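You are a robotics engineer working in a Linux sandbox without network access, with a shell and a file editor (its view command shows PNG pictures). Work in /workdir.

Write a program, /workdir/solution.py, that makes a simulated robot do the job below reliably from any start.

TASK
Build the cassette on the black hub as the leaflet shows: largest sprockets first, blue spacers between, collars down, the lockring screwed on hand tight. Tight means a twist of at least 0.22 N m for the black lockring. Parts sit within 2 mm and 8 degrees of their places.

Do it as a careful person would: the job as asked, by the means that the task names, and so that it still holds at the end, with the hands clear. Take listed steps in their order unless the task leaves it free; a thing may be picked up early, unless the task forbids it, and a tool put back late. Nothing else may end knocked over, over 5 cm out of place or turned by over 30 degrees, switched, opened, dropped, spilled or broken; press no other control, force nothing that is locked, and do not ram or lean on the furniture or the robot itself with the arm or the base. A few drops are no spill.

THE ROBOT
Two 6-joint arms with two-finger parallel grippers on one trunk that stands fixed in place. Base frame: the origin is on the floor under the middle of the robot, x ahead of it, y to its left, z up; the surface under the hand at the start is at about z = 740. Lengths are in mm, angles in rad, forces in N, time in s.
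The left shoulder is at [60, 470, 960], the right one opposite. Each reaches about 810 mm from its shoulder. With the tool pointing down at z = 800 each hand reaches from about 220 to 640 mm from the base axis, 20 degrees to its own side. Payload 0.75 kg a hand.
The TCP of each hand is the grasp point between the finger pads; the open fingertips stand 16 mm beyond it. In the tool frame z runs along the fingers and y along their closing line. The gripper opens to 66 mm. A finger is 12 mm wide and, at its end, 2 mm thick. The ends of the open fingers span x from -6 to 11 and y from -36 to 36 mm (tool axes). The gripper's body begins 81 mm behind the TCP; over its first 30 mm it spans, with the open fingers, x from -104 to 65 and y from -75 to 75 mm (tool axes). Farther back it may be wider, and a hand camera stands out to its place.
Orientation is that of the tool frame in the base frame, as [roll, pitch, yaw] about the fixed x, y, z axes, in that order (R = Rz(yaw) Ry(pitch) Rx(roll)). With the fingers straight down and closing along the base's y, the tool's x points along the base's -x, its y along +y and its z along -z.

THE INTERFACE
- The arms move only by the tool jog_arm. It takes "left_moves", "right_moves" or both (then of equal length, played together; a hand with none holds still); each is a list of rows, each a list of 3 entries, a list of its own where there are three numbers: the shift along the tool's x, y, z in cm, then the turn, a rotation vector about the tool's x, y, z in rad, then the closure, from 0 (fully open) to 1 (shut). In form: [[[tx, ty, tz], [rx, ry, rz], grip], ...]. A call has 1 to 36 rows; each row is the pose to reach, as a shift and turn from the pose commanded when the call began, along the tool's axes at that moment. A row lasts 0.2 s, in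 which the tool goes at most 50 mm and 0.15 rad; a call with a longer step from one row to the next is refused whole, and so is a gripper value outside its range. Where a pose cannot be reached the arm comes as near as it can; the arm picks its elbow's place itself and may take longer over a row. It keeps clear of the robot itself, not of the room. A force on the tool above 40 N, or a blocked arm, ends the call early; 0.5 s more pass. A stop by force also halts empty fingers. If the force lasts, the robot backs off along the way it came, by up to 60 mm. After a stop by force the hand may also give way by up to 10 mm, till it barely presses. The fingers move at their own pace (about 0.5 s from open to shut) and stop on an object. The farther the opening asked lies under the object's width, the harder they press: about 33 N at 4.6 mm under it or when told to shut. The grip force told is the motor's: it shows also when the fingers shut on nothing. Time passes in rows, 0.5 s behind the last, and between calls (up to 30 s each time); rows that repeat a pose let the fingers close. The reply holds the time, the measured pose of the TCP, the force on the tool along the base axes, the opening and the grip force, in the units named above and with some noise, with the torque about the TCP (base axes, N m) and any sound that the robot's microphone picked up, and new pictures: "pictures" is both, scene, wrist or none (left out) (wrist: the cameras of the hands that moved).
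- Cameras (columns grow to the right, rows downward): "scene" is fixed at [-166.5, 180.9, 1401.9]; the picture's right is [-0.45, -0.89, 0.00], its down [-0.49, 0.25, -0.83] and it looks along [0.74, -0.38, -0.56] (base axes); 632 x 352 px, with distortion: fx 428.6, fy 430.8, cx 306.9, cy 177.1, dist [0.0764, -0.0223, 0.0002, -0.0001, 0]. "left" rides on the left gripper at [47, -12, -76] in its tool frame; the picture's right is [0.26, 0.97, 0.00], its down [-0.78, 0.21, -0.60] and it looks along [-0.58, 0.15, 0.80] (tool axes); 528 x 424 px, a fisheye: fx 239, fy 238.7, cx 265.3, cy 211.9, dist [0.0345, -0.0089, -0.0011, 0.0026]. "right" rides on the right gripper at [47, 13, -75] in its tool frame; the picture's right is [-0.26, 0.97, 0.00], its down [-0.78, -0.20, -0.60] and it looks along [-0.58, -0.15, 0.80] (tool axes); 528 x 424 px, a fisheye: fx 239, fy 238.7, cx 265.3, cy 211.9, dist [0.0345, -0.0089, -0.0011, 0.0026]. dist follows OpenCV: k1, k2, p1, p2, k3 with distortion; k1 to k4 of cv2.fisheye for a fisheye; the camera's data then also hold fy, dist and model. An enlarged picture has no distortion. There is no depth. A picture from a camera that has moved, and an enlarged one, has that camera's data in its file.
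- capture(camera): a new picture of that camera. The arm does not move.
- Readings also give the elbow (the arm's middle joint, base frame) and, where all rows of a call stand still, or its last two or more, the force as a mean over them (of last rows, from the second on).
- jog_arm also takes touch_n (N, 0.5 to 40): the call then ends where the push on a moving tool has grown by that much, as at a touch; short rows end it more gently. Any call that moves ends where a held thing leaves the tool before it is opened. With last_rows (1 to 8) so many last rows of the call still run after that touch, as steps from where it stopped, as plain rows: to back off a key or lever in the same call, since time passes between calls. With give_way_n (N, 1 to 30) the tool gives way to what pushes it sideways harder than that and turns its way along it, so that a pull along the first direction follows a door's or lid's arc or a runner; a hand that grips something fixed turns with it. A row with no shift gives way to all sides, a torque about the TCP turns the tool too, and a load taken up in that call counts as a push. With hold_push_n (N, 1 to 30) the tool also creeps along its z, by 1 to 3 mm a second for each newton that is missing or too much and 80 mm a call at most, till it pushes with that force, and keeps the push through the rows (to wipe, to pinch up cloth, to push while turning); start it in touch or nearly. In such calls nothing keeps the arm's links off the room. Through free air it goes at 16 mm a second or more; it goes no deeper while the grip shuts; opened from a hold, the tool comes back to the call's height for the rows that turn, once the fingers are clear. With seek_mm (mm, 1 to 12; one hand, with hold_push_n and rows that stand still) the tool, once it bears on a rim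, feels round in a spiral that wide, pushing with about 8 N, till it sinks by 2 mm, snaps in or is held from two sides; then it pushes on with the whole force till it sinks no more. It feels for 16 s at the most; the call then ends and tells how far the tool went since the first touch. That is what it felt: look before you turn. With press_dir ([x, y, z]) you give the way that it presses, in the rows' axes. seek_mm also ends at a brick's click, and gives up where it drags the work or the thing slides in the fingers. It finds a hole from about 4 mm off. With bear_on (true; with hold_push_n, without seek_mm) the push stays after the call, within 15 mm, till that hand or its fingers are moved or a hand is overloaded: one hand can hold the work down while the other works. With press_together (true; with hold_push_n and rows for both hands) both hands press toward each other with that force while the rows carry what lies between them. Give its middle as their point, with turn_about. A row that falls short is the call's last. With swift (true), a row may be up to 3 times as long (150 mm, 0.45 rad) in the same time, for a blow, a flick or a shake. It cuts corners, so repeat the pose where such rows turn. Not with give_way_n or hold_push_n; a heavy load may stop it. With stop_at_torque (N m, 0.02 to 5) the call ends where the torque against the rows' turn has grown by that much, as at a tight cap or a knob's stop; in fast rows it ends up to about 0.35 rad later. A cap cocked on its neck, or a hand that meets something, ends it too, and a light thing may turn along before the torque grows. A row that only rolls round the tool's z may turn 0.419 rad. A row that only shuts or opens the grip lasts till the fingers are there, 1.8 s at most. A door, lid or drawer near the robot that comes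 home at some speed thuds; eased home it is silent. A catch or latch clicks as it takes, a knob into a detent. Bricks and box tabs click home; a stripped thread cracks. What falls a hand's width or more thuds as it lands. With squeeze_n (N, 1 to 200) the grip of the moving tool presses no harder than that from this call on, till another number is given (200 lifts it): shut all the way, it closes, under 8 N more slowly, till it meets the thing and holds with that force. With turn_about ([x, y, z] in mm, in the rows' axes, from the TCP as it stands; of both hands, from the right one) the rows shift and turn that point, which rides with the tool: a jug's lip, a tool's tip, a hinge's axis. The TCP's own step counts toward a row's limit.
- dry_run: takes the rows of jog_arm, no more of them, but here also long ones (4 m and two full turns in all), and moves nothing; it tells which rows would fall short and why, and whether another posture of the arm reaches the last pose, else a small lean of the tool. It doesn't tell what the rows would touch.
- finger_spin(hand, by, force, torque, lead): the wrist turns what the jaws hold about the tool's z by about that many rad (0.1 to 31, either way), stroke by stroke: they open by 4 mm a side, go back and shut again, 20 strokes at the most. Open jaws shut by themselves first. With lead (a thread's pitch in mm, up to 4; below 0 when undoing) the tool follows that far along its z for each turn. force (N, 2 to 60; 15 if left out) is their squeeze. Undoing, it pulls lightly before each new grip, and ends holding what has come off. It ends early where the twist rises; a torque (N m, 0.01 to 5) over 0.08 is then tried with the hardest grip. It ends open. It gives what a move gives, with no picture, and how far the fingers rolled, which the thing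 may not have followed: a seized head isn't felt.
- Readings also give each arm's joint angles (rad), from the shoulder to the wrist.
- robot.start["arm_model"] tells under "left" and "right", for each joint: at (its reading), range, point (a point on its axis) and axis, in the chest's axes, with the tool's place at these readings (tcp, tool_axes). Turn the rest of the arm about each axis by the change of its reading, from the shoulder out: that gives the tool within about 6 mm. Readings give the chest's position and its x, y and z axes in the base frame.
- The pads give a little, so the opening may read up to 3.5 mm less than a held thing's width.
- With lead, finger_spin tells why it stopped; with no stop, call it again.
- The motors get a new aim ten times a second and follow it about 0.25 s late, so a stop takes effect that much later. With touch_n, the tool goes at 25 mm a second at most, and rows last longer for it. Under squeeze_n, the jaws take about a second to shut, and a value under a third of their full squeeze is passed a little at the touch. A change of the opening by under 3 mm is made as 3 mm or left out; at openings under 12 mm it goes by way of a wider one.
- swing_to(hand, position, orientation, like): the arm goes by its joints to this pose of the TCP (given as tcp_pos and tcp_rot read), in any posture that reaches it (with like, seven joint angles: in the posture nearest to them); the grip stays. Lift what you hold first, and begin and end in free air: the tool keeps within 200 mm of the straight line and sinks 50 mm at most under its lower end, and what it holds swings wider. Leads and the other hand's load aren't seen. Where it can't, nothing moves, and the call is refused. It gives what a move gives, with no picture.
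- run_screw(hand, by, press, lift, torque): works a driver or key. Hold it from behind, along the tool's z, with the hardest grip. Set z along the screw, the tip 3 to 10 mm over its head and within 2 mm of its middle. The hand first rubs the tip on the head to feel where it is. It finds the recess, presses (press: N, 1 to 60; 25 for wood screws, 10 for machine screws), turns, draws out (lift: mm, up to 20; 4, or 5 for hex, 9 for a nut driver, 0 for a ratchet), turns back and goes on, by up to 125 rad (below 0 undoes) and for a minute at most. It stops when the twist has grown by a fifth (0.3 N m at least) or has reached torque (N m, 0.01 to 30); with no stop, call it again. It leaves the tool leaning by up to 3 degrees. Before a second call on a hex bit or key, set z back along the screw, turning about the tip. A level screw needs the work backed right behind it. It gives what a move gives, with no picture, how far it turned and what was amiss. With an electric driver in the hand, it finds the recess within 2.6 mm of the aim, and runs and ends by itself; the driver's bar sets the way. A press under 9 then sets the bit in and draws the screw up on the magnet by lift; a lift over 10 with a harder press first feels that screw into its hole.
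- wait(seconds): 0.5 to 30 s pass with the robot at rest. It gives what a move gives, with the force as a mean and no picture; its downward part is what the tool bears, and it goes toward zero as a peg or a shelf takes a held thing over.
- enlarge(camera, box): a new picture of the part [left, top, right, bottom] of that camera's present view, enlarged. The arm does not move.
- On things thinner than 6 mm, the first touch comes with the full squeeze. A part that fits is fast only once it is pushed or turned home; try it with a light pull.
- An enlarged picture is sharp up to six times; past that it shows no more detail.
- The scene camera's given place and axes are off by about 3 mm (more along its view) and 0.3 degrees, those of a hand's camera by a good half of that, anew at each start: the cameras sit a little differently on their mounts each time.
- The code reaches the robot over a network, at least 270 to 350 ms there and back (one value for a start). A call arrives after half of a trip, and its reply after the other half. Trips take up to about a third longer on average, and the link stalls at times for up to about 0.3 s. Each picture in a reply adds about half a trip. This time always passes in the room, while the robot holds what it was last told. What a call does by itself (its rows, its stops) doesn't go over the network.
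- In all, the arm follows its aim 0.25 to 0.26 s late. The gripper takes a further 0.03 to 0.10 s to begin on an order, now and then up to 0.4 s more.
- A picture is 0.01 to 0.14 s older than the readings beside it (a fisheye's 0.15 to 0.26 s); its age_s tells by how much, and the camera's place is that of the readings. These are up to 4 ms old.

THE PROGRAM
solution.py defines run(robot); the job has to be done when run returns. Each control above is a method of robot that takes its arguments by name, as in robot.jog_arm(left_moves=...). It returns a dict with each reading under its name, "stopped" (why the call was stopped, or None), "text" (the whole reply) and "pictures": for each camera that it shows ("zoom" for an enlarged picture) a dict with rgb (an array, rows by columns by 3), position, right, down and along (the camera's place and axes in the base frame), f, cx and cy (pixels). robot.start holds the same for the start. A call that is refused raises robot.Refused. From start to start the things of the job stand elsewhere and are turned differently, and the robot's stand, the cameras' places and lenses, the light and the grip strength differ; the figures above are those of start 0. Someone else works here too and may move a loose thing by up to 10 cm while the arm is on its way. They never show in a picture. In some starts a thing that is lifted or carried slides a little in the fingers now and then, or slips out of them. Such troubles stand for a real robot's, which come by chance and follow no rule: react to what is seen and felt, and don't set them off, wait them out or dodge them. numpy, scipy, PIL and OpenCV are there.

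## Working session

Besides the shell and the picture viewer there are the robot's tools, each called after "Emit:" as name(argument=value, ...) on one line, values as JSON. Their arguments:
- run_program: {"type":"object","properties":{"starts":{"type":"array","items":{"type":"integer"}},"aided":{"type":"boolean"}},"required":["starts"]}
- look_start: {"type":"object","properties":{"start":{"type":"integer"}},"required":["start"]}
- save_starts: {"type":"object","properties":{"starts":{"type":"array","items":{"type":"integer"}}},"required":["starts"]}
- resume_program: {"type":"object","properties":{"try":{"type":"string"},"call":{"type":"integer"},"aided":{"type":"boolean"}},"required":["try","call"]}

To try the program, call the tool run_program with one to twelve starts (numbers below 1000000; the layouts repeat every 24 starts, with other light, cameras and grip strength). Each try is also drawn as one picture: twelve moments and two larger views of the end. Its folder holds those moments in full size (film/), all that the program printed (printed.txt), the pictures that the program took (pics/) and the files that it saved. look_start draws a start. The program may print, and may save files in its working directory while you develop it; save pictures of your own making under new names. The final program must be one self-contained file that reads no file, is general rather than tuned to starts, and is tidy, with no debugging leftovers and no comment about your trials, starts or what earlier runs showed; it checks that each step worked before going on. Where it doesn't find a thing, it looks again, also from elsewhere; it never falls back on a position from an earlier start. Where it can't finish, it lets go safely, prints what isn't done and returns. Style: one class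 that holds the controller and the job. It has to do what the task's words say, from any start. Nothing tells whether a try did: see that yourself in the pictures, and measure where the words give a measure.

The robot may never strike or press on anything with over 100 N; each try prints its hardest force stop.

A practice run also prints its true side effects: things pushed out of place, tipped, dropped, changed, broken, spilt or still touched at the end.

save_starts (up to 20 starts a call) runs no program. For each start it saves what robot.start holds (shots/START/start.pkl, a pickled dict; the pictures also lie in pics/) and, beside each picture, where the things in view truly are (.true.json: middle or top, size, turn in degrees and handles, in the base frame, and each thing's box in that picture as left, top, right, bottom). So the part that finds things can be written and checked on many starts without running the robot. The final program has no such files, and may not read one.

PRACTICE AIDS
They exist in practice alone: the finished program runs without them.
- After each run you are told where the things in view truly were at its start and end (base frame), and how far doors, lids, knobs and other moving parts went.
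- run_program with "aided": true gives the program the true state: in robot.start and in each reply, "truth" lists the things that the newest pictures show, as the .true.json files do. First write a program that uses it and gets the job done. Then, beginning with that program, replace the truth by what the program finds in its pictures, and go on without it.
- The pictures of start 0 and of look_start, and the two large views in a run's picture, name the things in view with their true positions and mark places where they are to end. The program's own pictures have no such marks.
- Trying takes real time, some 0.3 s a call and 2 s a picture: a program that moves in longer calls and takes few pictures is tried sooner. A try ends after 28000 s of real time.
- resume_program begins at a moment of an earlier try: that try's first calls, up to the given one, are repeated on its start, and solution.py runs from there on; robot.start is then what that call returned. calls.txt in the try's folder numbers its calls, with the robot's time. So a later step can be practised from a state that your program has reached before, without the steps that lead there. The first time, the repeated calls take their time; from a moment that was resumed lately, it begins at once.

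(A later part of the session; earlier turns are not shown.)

Emit:
run_program(starts=[172,173,174,175,176,177,178,179,180,181,182,183])

```text
start 172: the program ran to its end; ended at 1040 s after 486 calls; force stops 0; side effects: none; picture: runs/053_start172/film.png
truly, at the start (base frame, mm): sprocket cluster middle [387.0, -44.0, 812.0], turned 54.0 degrees; blue spacer middle [422.0, -191.0, 763.0], turned -111.0 degrees; twenty-one-tooth sprocket middle [432.0, 22.0, 794.0], turned -36.0 degrees; blue spacer middle [361.0, -349.0, 763.0], turned -111.0 degrees; nineteen-tooth sprocket middle [362.0, -75.0, 790.0], turned -36.0 degrees; blue spacer middle [470.0, -300.0, 763.0], turned -111.0 degrees; seventeen-tooth sprocket middle [456.0, 55.0, 786.0], turned -36.0 degrees; fifteen-tooth sprocket middle [411.0, -11.0, 782.0], turned -126.0 degrees; thirteen-tooth sprocket middle [501.0, -221.0, 764.0], turned -111.0 degrees; eleven-tooth sprocket middle [392.0, -270.0, 764.0], turned -111.0 degrees; black lockring middle [440.0, -380.0, 757.0], turned -111.0 degrees; sprocket holder middle [411.0, -11.0, 759.0], turned -126.0 degrees; peg board middle [431.0, -285.0, 752.0], turned -111.0 degrees
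truly, at the end (base frame, mm): sprocket cluster middle [510.0, -105.0, 868.0], turned -50.0 degrees; blue spacer middle [510.0, -105.0, 875.0], turned -160.0 degrees; twenty-one-tooth sprocket middle [510.0, -105.0, 877.0], turned -90.0 degrees; blue spacer middle [510.0, -105.0, 883.0], turned 20.0 degrees; nineteen-tooth sprocket middle [510.0, -105.0, 881.0], turned -50.0 degrees; blue spacer middle [510.0, -105.0, 879.0], turned -160.0 degrees; seventeen-tooth sprocket middle [510.0, -105.0, 885.0], turned -90.0 degrees; fifteen-tooth sprocket middle [510.0, -105.0, 888.0], turned -90.0 degrees; thirteen-tooth sprocket middle [510.0, -105.0, 893.0], turned -130.0 degrees; eleven-tooth sprocket middle [510.0, -105.0, 897.0], turned -10.0 degrees; black lockring middle [510.0, -105.0, 899.0], turned -139.0 degrees; peg board middle [431.0, -285.0, 752.0], turned -111.0 degrees; new ratchet ring middle [470.0, 550.0, 744.0], turned -90.0 degrees; black freehub body middle [500.0, 615.0, 760.0], turned -90.0 degrees; ratchet spring middle [540.0, 550.0, 743.0], turned -90.0 degrees
The cassette is built and its lockring is tight.

start 173: the program ran to its end; ended at 1060 s after 499 calls; force stops 0; side effects: none; picture: runs/053_start173/film.png
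truly, at the start (base frame, mm): sprocket cluster middle [403.0, 32.0, 812.0], turned 59.0 degrees; blue spacer middle [545.0, -228.0, 763.0], turned -70.0 degrees; twenty-one-tooth sprocket middle [443.0, 103.0, 794.0], turned -31.0 degrees; blue spacer middle [602.0, -388.0, 763.0], turned -70.0 degrees; nineteen-tooth sprocket middle [382.0, 0.0, 790.0], turned -31.0 degrees; blue spacer middle [652.0, -280.0, 763.0], turned -70.0 degrees; seventeen-tooth sprocket middle [465.0, 137.0, 786.0], turned -31.0 degrees; fifteen-tooth sprocket middle [425.0, 68.0, 782.0], turned -121.0 degrees; thirteen-tooth sprocket middle [624.0, -200.0, 764.0], turned -70.0 degrees; eleven-tooth sprocket middle [573.0, -308.0, 764.0], turned -70.0 degrees; black lockring middle [681.0, -360.0, 757.0], turned -70.0 degrees; sprocket holder middle [424.0, 67.0, 759.0], turned -121.0 degrees; peg board middle [613.0, -294.0, 752.0], turned -70.0 degrees; yellow scrap tray middle [620.0, 290.0, 755.0], turned -90.0 degrees
truly, at the end (base frame, mm): sprocket cluster middle [510.0, -105.0, 868.0], turned -51.0 degrees; blue spacer middle [510.0, -105.0, 875.0], turned -99.0 degrees; twenty-one-tooth sprocket middle [510.0, -105.0, 877.0], turned -90.0 degrees; blue spacer middle [510.0, -105.0, 883.0], turned 3.0 degrees; nineteen-tooth sprocket middle [510.0, -105.0, 881.0], turned -50.0 degrees; blue spacer middle [510.0, -105.0, 879.0], turned -50.0 degrees; seventeen-tooth sprocket middle [510.0, -105.0, 885.0], turned -50.0 degrees; fifteen-tooth sprocket middle [510.0, -105.0, 888.0], turned -90.0 degrees; thirteen-tooth sprocket middle [510.0, -106.0, 893.0], turned -90.0 degrees; eleven-tooth sprocket middle [510.0, -106.0, 897.0], turned -50.0 degrees; black lockring middle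 [510.0, -105.0, 899.0], turned -159.0 degrees; ratchet spring middle [540.0, 550.0, 743.0], turned -90.0 degrees
The cassette is built and its lockring is tight.

start 174: the program ran to its end; ended at 1205 s after 586 calls; force stops 0; side effects: none; picture: runs/053_start174/film.png
truly, at the start (base frame, mm): sprocket cluster middle [396.0, -36.0, 812.0], turned 71.0 degrees; blue spacer middle [476.0, -223.0, 763.0], turned -74.0 degrees; twenty-one-tooth sprocket middle [421.0, 41.0, 794.0], turned -19.0 degrees; blue spacer middle [523.0, -386.0, 763.0], turned -74.0 degrees; nineteen-tooth sprocket middle [382.0, -72.0, 790.0], turned -19.0 degrees; blue spacer middle [580.0, -282.0, 763.0], turned -74.0 degrees; seventeen-tooth sprocket middle [435.0, 79.0, 786.0], turned -19.0 degrees; fifteen-tooth sprocket middle [410.0, 3.0, 782.0], turned -109.0 degrees; thirteen-tooth sprocket middle [557.0, -200.0, 764.0], turned -74.0 degrees; eleven-tooth sprocket middle [499.0, -305.0, 764.0], turned -74.0 degrees; black lockring middle [603.0, -364.0, 757.0], turned -74.0 degrees; sprocket holder middle [410.0, 3.0, 759.0], turned -109.0 degrees; peg board middle [540.0, -293.0, 752.0], turned -74.0 degrees
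truly, at the end (base frame, mm): sprocket cluster middle [510.0, -105.0, 868.0], turned -50.0 degrees; blue spacer middle [510.0, -105.0, 875.0], turned -140.0 degrees; twenty-one-tooth sprocket middle [510.0, -105.0, 877.0], turned -50.0 degrees; blue spacer middle [510.0, -105.0, 883.0], turned 1.0 degrees; nineteen-tooth sprocket middle [510.0, -105.0, 881.0], turned -90.0 degrees; blue spacer middle [510.0, -105.0, 879.0], turned -10.0 degrees; seventeen-tooth sprocket middle [510.0, -105.0, 885.0], turned -90.0 degrees; fifteen-tooth sprocket middle [510.0, -105.0, 888.0], turned -90.0 degrees; thirteen-tooth sprocket middle [510.0, -105.0, 893.0], turned -130.0 degrees; eleven-tooth sprocket middle [510.0, -105.0, 897.0], turned -11.0 degrees; black lockring middle [510.0, -105.0, 899.0], turned -178.0 degrees; peg board middle [540.0, -293.0, 752.0], turned -74.0 degrees
The cassette is built and its lockring is tight.

start 175: the program ran to its end; ended at 1110 s after 543 calls; force stops 0; side effects: none; picture: runs/053_start175/film.png
truly, at the start (base frame, mm): sprocket cluster middle [495.0, 50.0, 812.0], turned 78.0 degrees; blue spacer middle [465.0, -273.0, 763.0], turned -86.0 degrees; twenty-one-tooth sprocket middle [511.0, 130.0, 794.0], turned -12.0 degrees; blue spacer middle [476.0, -443.0, 763.0], turned -86.0 degrees; nineteen-tooth sprocket middle [485.0, 13.0, 790.0], turned -12.0 degrees; blue spacer middle [554.0, -352.0, 763.0], turned -86.0 degrees; seventeen-tooth sprocket middle [520.0, 169.0, 786.0], turned -12.0 degrees; fifteen-tooth sprocket middle [504.0, 91.0, 782.0], turned -102.0 degrees; thirteen-tooth sprocket middle [549.0, -268.0, 764.0], turned -86.0 degrees; eleven-tooth sprocket middle [470.0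, -358.0, 764.0], turned -86.0 degrees; black lockring middle [560.0, -437.0, 757.0], turned -86.0 degrees; sprocket holder middle [504.0, 90.0, 759.0], turned -102.0 degrees
truly, at the end (base frame, mm): sprocket cluster middle [510.0, -105.0, 868.0], turned -90.0 degrees; blue spacer middle [510.0, -105.0, 875.0], turned -120.0 degrees; twenty-one-tooth sprocket middle [510.0, -105.0, 877.0], turned -50.0 degrees; blue spacer middle [510.0, -105.0, 883.0], turned 50.0 degrees; nineteen-tooth sprocket middle [510.0, -105.0, 881.0], turned -90.0 degrees; blue spacer middle [510.0, -105.0, 879.0], turned -99.0 degrees; seventeen-tooth sprocket middle [510.0, -105.0, 885.0], turned -52.0 degrees; fifteen-tooth sprocket middle [510.0, -105.0, 888.0], turned -91.0 degrees; thirteen-tooth sprocket middle [510.0, -105.0, 892.0], turned -91.0 degrees; eleven-tooth sprocket middle [510.0, -105.0, 897.0], turned -132.0 degrees; black lockring middle [510.0, -105.0, 899.0], turned 50.0 degrees; peg board middle [512.0, -355.0, 752.0], turned -86.0 degrees
The cassette is built and its lockring is tight.

start 176: the program ran to its end; ended at 1103 s after 524 calls; force stops 0; side effects: none; picture: runs/053_start176/film.png
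truly, at the start (base frame, mm): sprocket cluster middle [486.0, 50.0, 812.0], turned 96.0 degrees; blue spacer middle [455.0, -238.0, 763.0], turned -92.0 degrees; twenty-one-tooth sprocket middle [475.0, 130.0, 794.0], turned 6.0 degrees; blue spacer middle [449.0, -408.0, 763.0], turned -92.0 degrees; nineteen-tooth sprocket middle [488.0, 11.0, 790.0], turned 6.0 degrees; blue spacer middle [536.0, -326.0, 763.0], turned -92.0 degrees; seventeen-tooth sprocket middle [472.0, 170.0, 786.0], turned 6.0 degrees; fifteen-tooth sprocket middle [481.0, 91.0, 782.0], turned -84.0 degrees; thirteen-tooth sprocket middle [539.0, -241.0, 764.0], turned -92.0 degrees; eleven-tooth sprocket middle [452.0, -323.0, 764.0], turned -92.0 degrees; black lockring middle [533.0, -411.0, 757.0], turned -92.0 degrees; peg board middle [494.0, -324.0, 752.0], turned -92.0 degrees; sprocket holder middle [481.0, 90.0, 759.0], turned -84.0 degrees
truly, at the end (base frame, mm): sprocket cluster middle [510.0, -105.0, 868.0], turned -90.0 degrees; blue spacer middle [510.0, -106.0, 875.0], turned -150.0 degrees; twenty-one-tooth sprocket middle [510.0, -105.0, 877.0], turned -90.0 degrees; blue spacer middle [510.0, -105.0, 883.0], turned 39.0 degrees; nineteen-tooth sprocket middle [510.0, -105.0, 881.0], turned -89.0 degrees; blue spacer middle [510.0, -105.0, 879.0], turned -110.0 degrees; seventeen-tooth sprocket middle [510.0, -105.0, 885.0], turned -90.0 degrees; fifteen-tooth sprocket middle [510.0, -105.0, 888.0], turned -90.0 degrees; thirteen-tooth sprocket middle [510.0, -106.0, 893.0], turned -90.0 degrees; eleven-tooth sprocket middle [510.0, -105.0, 897.0], turned -170.0 degrees; black lockring middle [510.0, -105.0, 899.0], turned -135.0 degrees; peg board middle [494.0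, -324.0, 752.0], turned -92.0 degrees
The cassette is built and its lockring is tight.

start 177: the program ran to its end; ended at 1084 s after 505 calls; force stops 0; side effects: none; picture: runs/053_start177/film.png
truly, at the start (base frame, mm): sprocket cluster middle [476.0, 48.0, 812.0], turned 111.0 degrees; blue spacer middle [331.0, -116.0, 763.0], turned -76.0 degrees; twenty-one-tooth sprocket middle [445.0, 123.0, 794.0], turned 21.0 degrees; blue spacer middle [372.0, -281.0, 763.0], turned -76.0 degrees; nineteen-tooth sprocket middle [488.0, 11.0, 790.0], turned 21.0 degrees; blue spacer middle [433.0, -178.0, 763.0], turned -76.0 degrees; seventeen-tooth sprocket middle [431.0, 161.0, 786.0], turned 21.0 degrees; fifteen-tooth sprocket middle [461.0, 87.0, 782.0], turned -69.0 degrees; thirteen-tooth sprocket middle [412.0, -96.0, 764.0], turned -76.0 degrees; eleven-tooth sprocket middle [351.0, -198.0, 764.0], turned -76.0 degrees; black lockring middle [453.0, -261.0, 757.0], turned -76.0 degrees; peg board middle [392.0, -188.0, 752.0], turned -76.0 degrees; sprocket holder middle [461.0, 87.0, 759.0], turned -69.0 degrees
truly, at the end (base frame, mm): sprocket cluster middle [510.0, -105.0, 868.0], turned -90.0 degrees; blue spacer middle [510.0, -105.0, 875.0], turned -160.0 degrees; twenty-one-tooth sprocket middle [510.0, -105.0, 877.0], turned -50.0 degrees; blue spacer middle [510.0, -105.0, 883.0], turned -170.0 degrees; nineteen-tooth sprocket middle [510.0, -105.0, 881.0], turned -90.0 degrees; blue spacer middle [510.0, -105.0, 879.0], turned -120.0 degrees; seventeen-tooth sprocket middle [510.0, -105.0, 886.0], turned -50.0 degrees; fifteen-tooth sprocket middle [510.0, -105.0, 889.0], turned -50.0 degrees; thirteen-tooth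 sprocket middle [510.0, -105.0, 893.0], turned -49.0 degrees; eleven-tooth sprocket middle [510.0, -105.0, 897.0], turned -169.0 degrees; black lockring middle [510.0, -105.0, 899.0], turned -44.0 degrees; peg board middle [392.0, -188.0, 752.0], turned -76.0 degrees
The cassette is built and its lockring is tight.

start 178: the program ran to its end; ended at 1052 s after 510 calls; force stops 0; side effects: none; picture: runs/053_start178/film.png
truly, at the start (base frame, mm): sprocket cluster middle [509.0, 31.0, 812.0], turned 124.0 degrees; blue spacer middle [348.0, -185.0, 763.0], turned -80.0 degrees; twenty-one-tooth sprocket middle [483.0, 108.0, 794.0], turned 17.0 degrees; blue spacer middle [376.0, -353.0, 763.0], turned -80.0 degrees; nineteen-tooth sprocket middle [518.0, -7.0, 790.0], turned 17.0 degrees; blue spacer middle [445.0, -255.0, 763.0], turned -80.0 degrees; seventeen-tooth sprocket middle [472.0, 147.0, 786.0], turned 17.0 degrees; fifteen-tooth sprocket middle [495.0, 70.0, 782.0], turned 14.0 degrees; thirteen-tooth sprocket middle [430.0, -171.0, 764.0], turned -80.0 degrees; eleven-tooth sprocket middle [362.0, -269.0, 764.0], turned -80.0 degrees; black lockring middle [459.0, -339.0, 757.0], turned -80.0 degrees; sprocket holder middle [496.0, 70.0, 759.0], turned -73.0 degrees; peg board middle [403.0, -262.0, 752.0], turned -80.0 degrees
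truly, at the end (base frame, mm): sprocket cluster middle [510.0, -105.0, 868.0], turned -90.0 degrees; blue spacer middle [510.0, -105.0, 875.0], turned 0.0 degrees; twenty-one-tooth sprocket middle [510.0, -105.0, 877.0], turned -90.0 degrees; nineteen-tooth sprocket middle [510.0, -105.0, 881.0], turned -50.0 degrees; blue spacer middle [510.0, -105.0, 879.0], turned 0.0 degrees; seventeen-tooth sprocket middle [510.0, -105.0, 885.0], turned -90.0 degrees; fifteen-tooth sprocket middle [510.0, -105.0, 888.0], turned -90.0 degrees; thirteen-tooth sprocket middle [510.0, -105.0, 893.0], turned -130.0 degrees; eleven-tooth sprocket middle [510.0, -105.0, 897.0], turned 30.0 degrees; black lockring middle [510.0, -105.0, 899.0], turned -134.0 degrees; peg board middle [403.0, -263.0, 752.0], turned -80.0 degrees
The cassette is built and its lockring is tight.

start 179: the program ran to its end; ended at 1048 s after 466 calls; force stops 0; side effects: none; picture: runs/053_start179/film.png
truly, at the start (base frame, mm): sprocket cluster middle [489.0, 45.0, 812.0], turned 98.0 degrees; blue spacer middle [478.0, -219.0, 763.0], turned -106.0 degrees; twenty-one-tooth sprocket middle [476.0, 125.0, 794.0], turned 8.0 degrees; blue spacer middle [430.0, -382.0, 763.0], turned -106.0 degrees; nineteen-tooth sprocket middle [492.0, 6.0, 790.0], turned 8.0 degrees; blue spacer middle [535.0, -324.0, 763.0], turned -106.0 degrees; seventeen-tooth sprocket middle [471.0, 165.0, 786.0], turned 8.0 degrees; fifteen-tooth sprocket middle [483.0, 86.0, 782.0], turned -82.0 degrees; thirteen-tooth sprocket middle [558.0, -243.0, 764.0], turned -106.0 degrees; eleven-tooth sprocket middle [454.0, -301.0, 764.0], turned -106.0 degrees; black lockring middle [511.0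, -406.0, 757.0], turned -106.0 degrees; peg board middle [494.0, -313.0, 752.0], turned -106.0 degrees; sprocket holder middle [483.0, 86.0, 759.0], turned -82.0 degrees
truly, at the end (base frame, mm): sprocket cluster middle [510.0, -105.0, 868.0], turned -90.0 degrees; blue spacer middle [510.0, -105.0, 875.0], turned -110.0 degrees; twenty-one-tooth sprocket middle [510.0, -105.0, 877.0], turned -90.0 degrees; blue spacer middle [510.0, -105.0, 883.0], turned -180.0 degrees; nineteen-tooth sprocket middle [510.0, -105.0, 881.0], turned -90.0 degrees; blue spacer middle [510.0, -105.0, 879.0], turned -110.0 degrees; seventeen-tooth sprocket middle [510.0, -105.0, 885.0], turned -90.0 degrees; fifteen-tooth sprocket middle [510.0, -105.0, 888.0], turned -90.0 degrees; thirteen-tooth sprocket middle [510.0, -105.0, 893.0], turned -90.0 degrees; eleven-tooth sprocket middle [510.0, -105.0, 897.0], turned -10.0 degrees; black lockring middle [510.0, -105.0, 899.0], turned 93.0 degrees; peg board middle [494.0, -313.0, 752.0], turned -106.0 degrees
The cassette is built and its lockring is tight.

start 180: the program ran to its end; ended at 1019 s after 483 calls; force stops 0; side effects: none; picture: runs/053_start180/film.png
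truly, at the start (base frame, mm): sprocket cluster middle [424.0, 81.0, 812.0], turned 80.0 degrees; blue spacer middle [424.0, -206.0, 763.0], turned -103.0 degrees; twenty-one-tooth sprocket middle [436.0, 162.0, 794.0], turned -10.0 degrees; blue spacer middle [385.0, -371.0, 763.0], turned -103.0 degrees; nineteen-tooth sprocket middle [415.0, 43.0, 790.0], turned -10.0 degrees; blue spacer middle [486.0, -308.0, 763.0], turned -103.0 degrees; seventeen-tooth sprocket middle [444.0, 201.0, 786.0], turned -10.0 degrees; fifteen-tooth sprocket middle [431.0, 122.0, 782.0], turned -100.0 degrees; thirteen-tooth sprocket middle [506.0, -225.0, 764.0], turned -103.0 degrees; eleven-tooth sprocket middle [405.0, -288.0, 764.0], turned -103.0 degrees; black lockring middle [467.0, -390.0, 757.0], turned -103.0 degrees; peg board middle [446.0, -298.0, 752.0], turned -103.0 degrees; sprocket holder middle [431.0, 122.0, 759.0], turned -100.0 degrees
truly, at the end (base frame, mm): sprocket cluster middle [510.0, -105.0, 868.0], turned -50.0 degrees; blue spacer middle [510.0, -105.0, 875.0], turned -160.0 degrees; twenty-one-tooth sprocket middle [510.0, -105.0, 877.0], turned -50.0 degrees; blue spacer middle [510.0, -105.0, 883.0], turned 30.0 degrees; nineteen-tooth sprocket middle [510.0, -105.0, 881.0], turned -90.0 degrees; blue spacer middle [510.0, -105.0, 879.0], turned -140.0 degrees; seventeen-tooth sprocket middle [510.0, -105.0, 886.0], turned -50.0 degrees; fifteen-tooth sprocket middle [510.0, -105.0, 889.0], turned -50.0 degrees; thirteen-tooth sprocket middle [510.0, -105.0, 893.0], turned -91.0 degrees; eleven-tooth sprocket middle [510.0, -105.0, 897.0], turned -11.0 degrees; black lockring middle [510.0, -105.0, 899.0], turned -177.0 degrees; peg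 board middle [445.0, -298.0, 752.0], turned -103.0 degrees; new ratchet ring middle [470.0, 550.0, 744.0], turned -90.0 degrees; black freehub body middle [500.0, 615.0, 760.0], turned -90.0 degrees; ratchet spring middle [540.0, 550.0, 743.0], turned -90.0 degrees
The cassette is built and its lockring is tight.

start 181: the program ran to its end; ended at 1119 s after 518 calls; force stops 0; side effects: none; picture: runs/053_start181/film.png
truly, at the start (base frame, mm): sprocket cluster middle [466.0, 55.0, 812.0], turned 120.0 degrees; blue spacer middle [464.0, -246.0, 763.0], turned -75.0 degrees; twenty-one-tooth sprocket middle [424.0, 124.0, 794.0], turned 30.0 degrees; blue spacer middle [509.0, -410.0, 763.0], turned -75.0 degrees; nineteen-tooth sprocket middle [484.0, 21.0, 790.0], turned 30.0 degrees; blue spacer middle [567.0, -306.0, 763.0], turned -75.0 degrees; seventeen-tooth sprocket middle [404.0, 159.0, 786.0], turned 30.0 degrees; fifteen-tooth sprocket middle [445.0, 91.0, 782.0], turned -60.0 degrees; thirteen-tooth sprocket middle [545.0, -224.0, 764.0], turned -75.0 degrees; eleven-tooth sprocket middle [486.0, -328.0, 764.0], turned -75.0 degrees; black lockring middle [590.0, -388.0, 757.0], turned -75.0 degrees; sprocket holder middle [446.0, 91.0, 759.0], turned -60.0 degrees; peg board middle [527.0, -317.0, 752.0], turned -75.0 degrees
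truly, at the end (base frame, mm): sprocket cluster middle [510.0, -105.0, 868.0], turned -50.0 degrees; blue spacer middle [510.0, -105.0, 875.0], turned -120.0 degrees; twenty-one-tooth sprocket middle [510.0, -105.0, 877.0], turned -50.0 degrees; blue spacer middle [510.0, -105.0, 883.0], turned -100.0 degrees; nineteen-tooth sprocket middle [510.0, -105.0, 881.0], turned 150.0 degrees; blue spacer middle [510.0, -105.0, 879.0], turned -100.0 degrees; seventeen-tooth sprocket middle [510.0, -105.0, 886.0], turned -90.0 degrees; fifteen-tooth sprocket middle [510.0, -105.0, 889.0], turned -90.0 degrees; thirteen-tooth sprocket middle [510.0, -105.0, 893.0], turned -90.0 degrees; eleven-tooth sprocket middle [510.0, -105.0, 897.0], turned -130.0 degrees; black lockring middle [510.0, -105.0, 899.0], turned -58.0 degrees; new ratchet ring middle [470.0, 550.0, 744.0], turned -90.0 degrees; peg board middle [526.0, -317.0, 752.0], turned -75.0 degrees; black freehub body middle [500.0, 615.0, 760.0], turned -90.0 degrees; ratchet spring middle [540.0, 550.0, 743.0], turned -90.0 degrees
The cassette is built and its lockring is tight.

start 182: the program ran to its end; ended at 1454 s after 692 calls; force stops 0; side effects: none; picture: runs/053_start182/film.png
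truly, at the start (base frame, mm): sprocket cluster middle [446.0, 61.0, 812.0], turned 125.0 degrees; blue spacer middle [414.0, -275.0, 763.0], turned -64.0 degrees; twenty-one-tooth sprocket middle [397.0, 126.0, 794.0], turned 35.0 degrees; nineteen-tooth sprocket middle [467.0, 28.0, 790.0], turned 35.0 degrees; blue spacer middle [527.0, -314.0, 763.0], turned -64.0 degrees; seventeen-tooth sprocket middle [374.0, 158.0, 786.0], turned 35.0 degrees; fifteen-tooth sprocket middle [421.0, 95.0, 782.0], turned -55.0 degrees; thirteen-tooth sprocket middle [490.0, -238.0, 764.0], turned -64.0 degrees; eleven-tooth sprocket middle [452.0, -351.0, 764.0], turned -64.0 degrees; black lockring middle [564.0, -391.0, 757.0], turned -64.0 degrees; sprocket holder middle [422.0, 94.0, 759.0], turned -55.0 degrees; peg board middle [489.0, -333.0, 752.0], turned -64.0 degrees
truly, at the end (base frame, mm): sprocket cluster middle [510.0, -105.0, 868.0], turned -50.0 degrees; blue spacer middle [510.0, -105.0, 875.0], turned 40.0 degrees; twenty-one-tooth sprocket middle [510.0, -105.0, 877.0], turned -50.0 degrees; blue spacer middle [510.0, -105.0, 883.0], turned 50.0 degrees; nineteen-tooth sprocket middle [510.0, -106.0, 881.0], turned 110.0 degrees; blue spacer middle [510.0, -105.0, 879.0], turned 0.0 degrees; seventeen-tooth sprocket middle [510.0, -105.0, 885.0], turned -130.0 degrees; fifteen-tooth sprocket middle [510.0, -105.0, 888.0], turned -90.0 degrees; thirteen-tooth sprocket middle [510.0, -106.0, 893.0], turned -90.0 degrees; eleven-tooth sprocket middle [510.0, -105.0, 897.0], turned -10.0 degrees; black lockring middle [510.0, -105.0, 899.0], turned 148.0 degrees; peg board middle [489.0, -333.0, 752.0], turned -64.0 degrees
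Trouble: the 17-tooth sprocket left the fingers
Trouble: the 11-tooth sprocket left the fingers
Trouble: the fingers missed the lockring
The cassette is built and its lockring is tight.

start 183: the program ran to its end; ended at 1151 s after 563 calls; force stops 0; side effects: none; picture: runs/053_start183/film.png
truly, at the start (base frame, mm): sprocket cluster middle [510.0, 32.0, 812.0], turned 112.0 degrees; blue spacer middle [313.0, -264.0, 763.0], turned -55.0 degrees; twenty-one-tooth sprocket middle [478.0, 107.0, 794.0], turned 21.0 degrees; blue spacer middle [411.0, -403.0, 763.0], turned -55.0 degrees; nineteen-tooth sprocket middle [522.0, -4.0, 790.0], turned 21.0 degrees; blue spacer middle [431.0, -285.0, 763.0], turned -55.0 degrees; seventeen-tooth sprocket middle [464.0, 145.0, 786.0], turned 21.0 degrees; fifteen-tooth sprocket middle [494.0, 70.0, 782.0], turned 18.0 degrees; thirteen-tooth sprocket middle [382.0, -216.0, 764.0], turned -55.0 degrees; eleven-tooth sprocket middle [362.0, -333.0, 764.0], turned -55.0 degrees; black lockring middle [480.0, -355.0, 757.0], turned -55.0 degrees; sprocket holder middle [495.0, 71.0, 759.0], turned -69.0 degrees; peg board middle [397.0, -309.0, 752.0], turned -55.0 degrees
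truly, at the end (base frame, mm): sprocket cluster middle [510.0, -106.0, 868.0], turned -90.0 degrees; blue spacer middle [510.0, -105.0, 875.0], turned -164.0 degrees; twenty-one-tooth sprocket middle [510.0, -105.0, 877.0], turned -50.0 degrees; blue spacer middle [510.0, -105.0, 883.0], turned -122.0 degrees; nineteen-tooth sprocket middle [510.0, -105.0, 881.0], turned -10.0 degrees; blue spacer middle [510.0, -105.0, 879.0], turned -120.0 degrees; seventeen-tooth sprocket middle [510.0, -105.0, 886.0], turned -50.0 degrees; fifteen-tooth sprocket middle [510.0, -105.0, 889.0], turned -91.0 degrees; thirteen-tooth sprocket middle [510.0, -105.0, 893.0], turned 30.0 degrees; eleven-tooth sprocket middle [510.0, -105.0, 897.0], turned 70.0 degrees; black lockring middle [510.0, -105.0, 899.0], turned -124.0 degrees; peg board middle [396.0, -309.0, 752.0], turned -55.0 degrees
The cassette is built and its lockring is tight.
```

```bash
cd /workdir && cmp solution.py final_v2.py && echo same && wc -l solution.py && ls runs | tail -15 && ls runs/053_start182 && cat runs/053_start182/printed.txt | tail -40
```

```text
same
2069 solution.py
052_start169
052_start170
052_start171
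053_start172
053_start173
053_start174
053_start175
053_start176
053_start177
053_start178
053_start179
053_start180
053_start181
053_start182
053_start183
calls.txt
film
film.png
pics
printed.txt
solution.py
Trouble: the 17-tooth sprocket left the fingers
Trouble: the 11-tooth sprocket left the fingers
Trouble: the fingers missed the lockring
The cassette is built and its lockring is tight.
```

View /workdir/runs/053_start182/film.png

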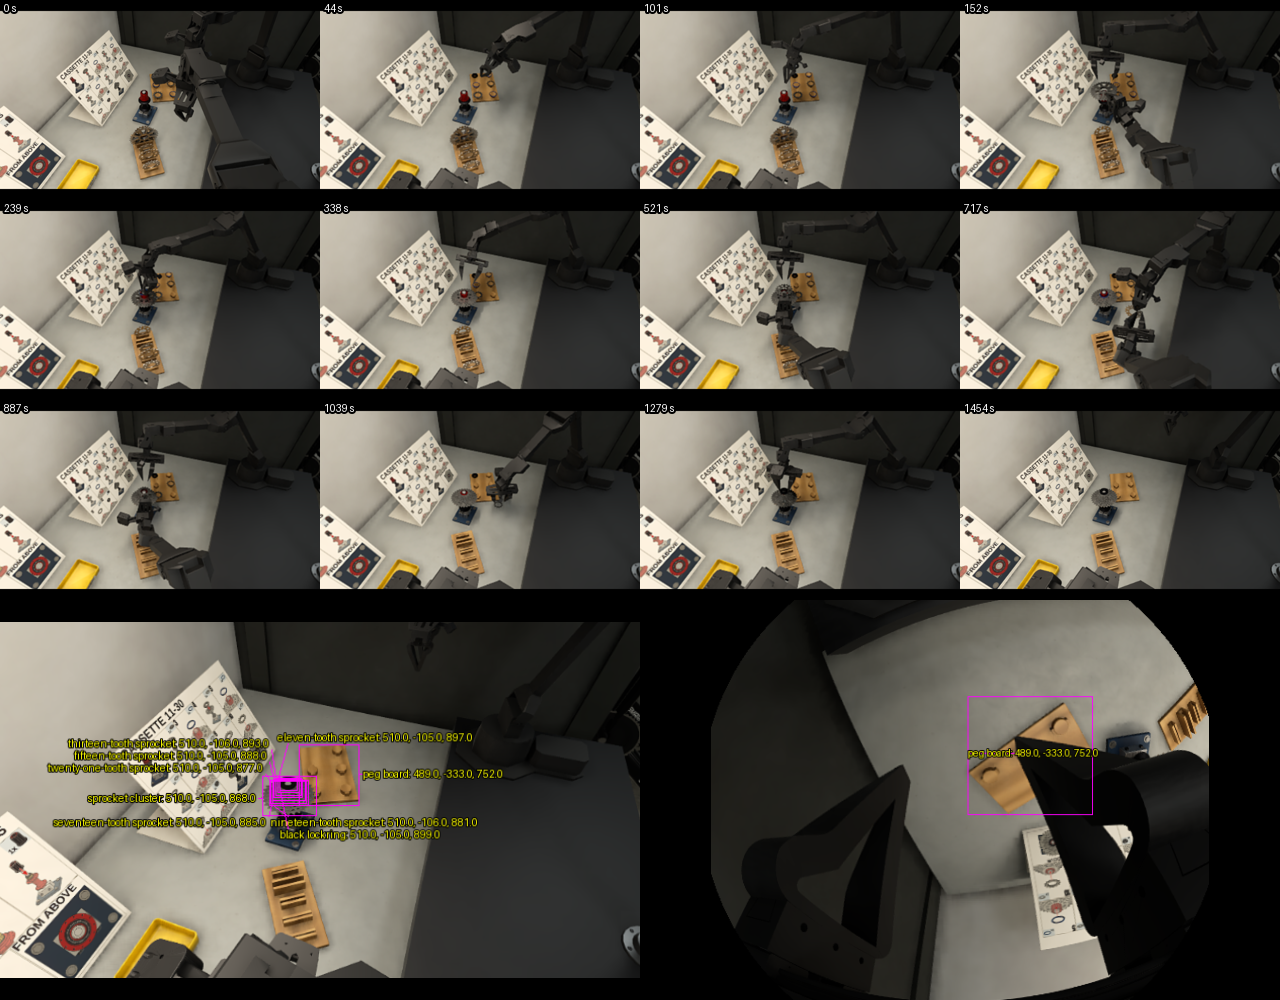

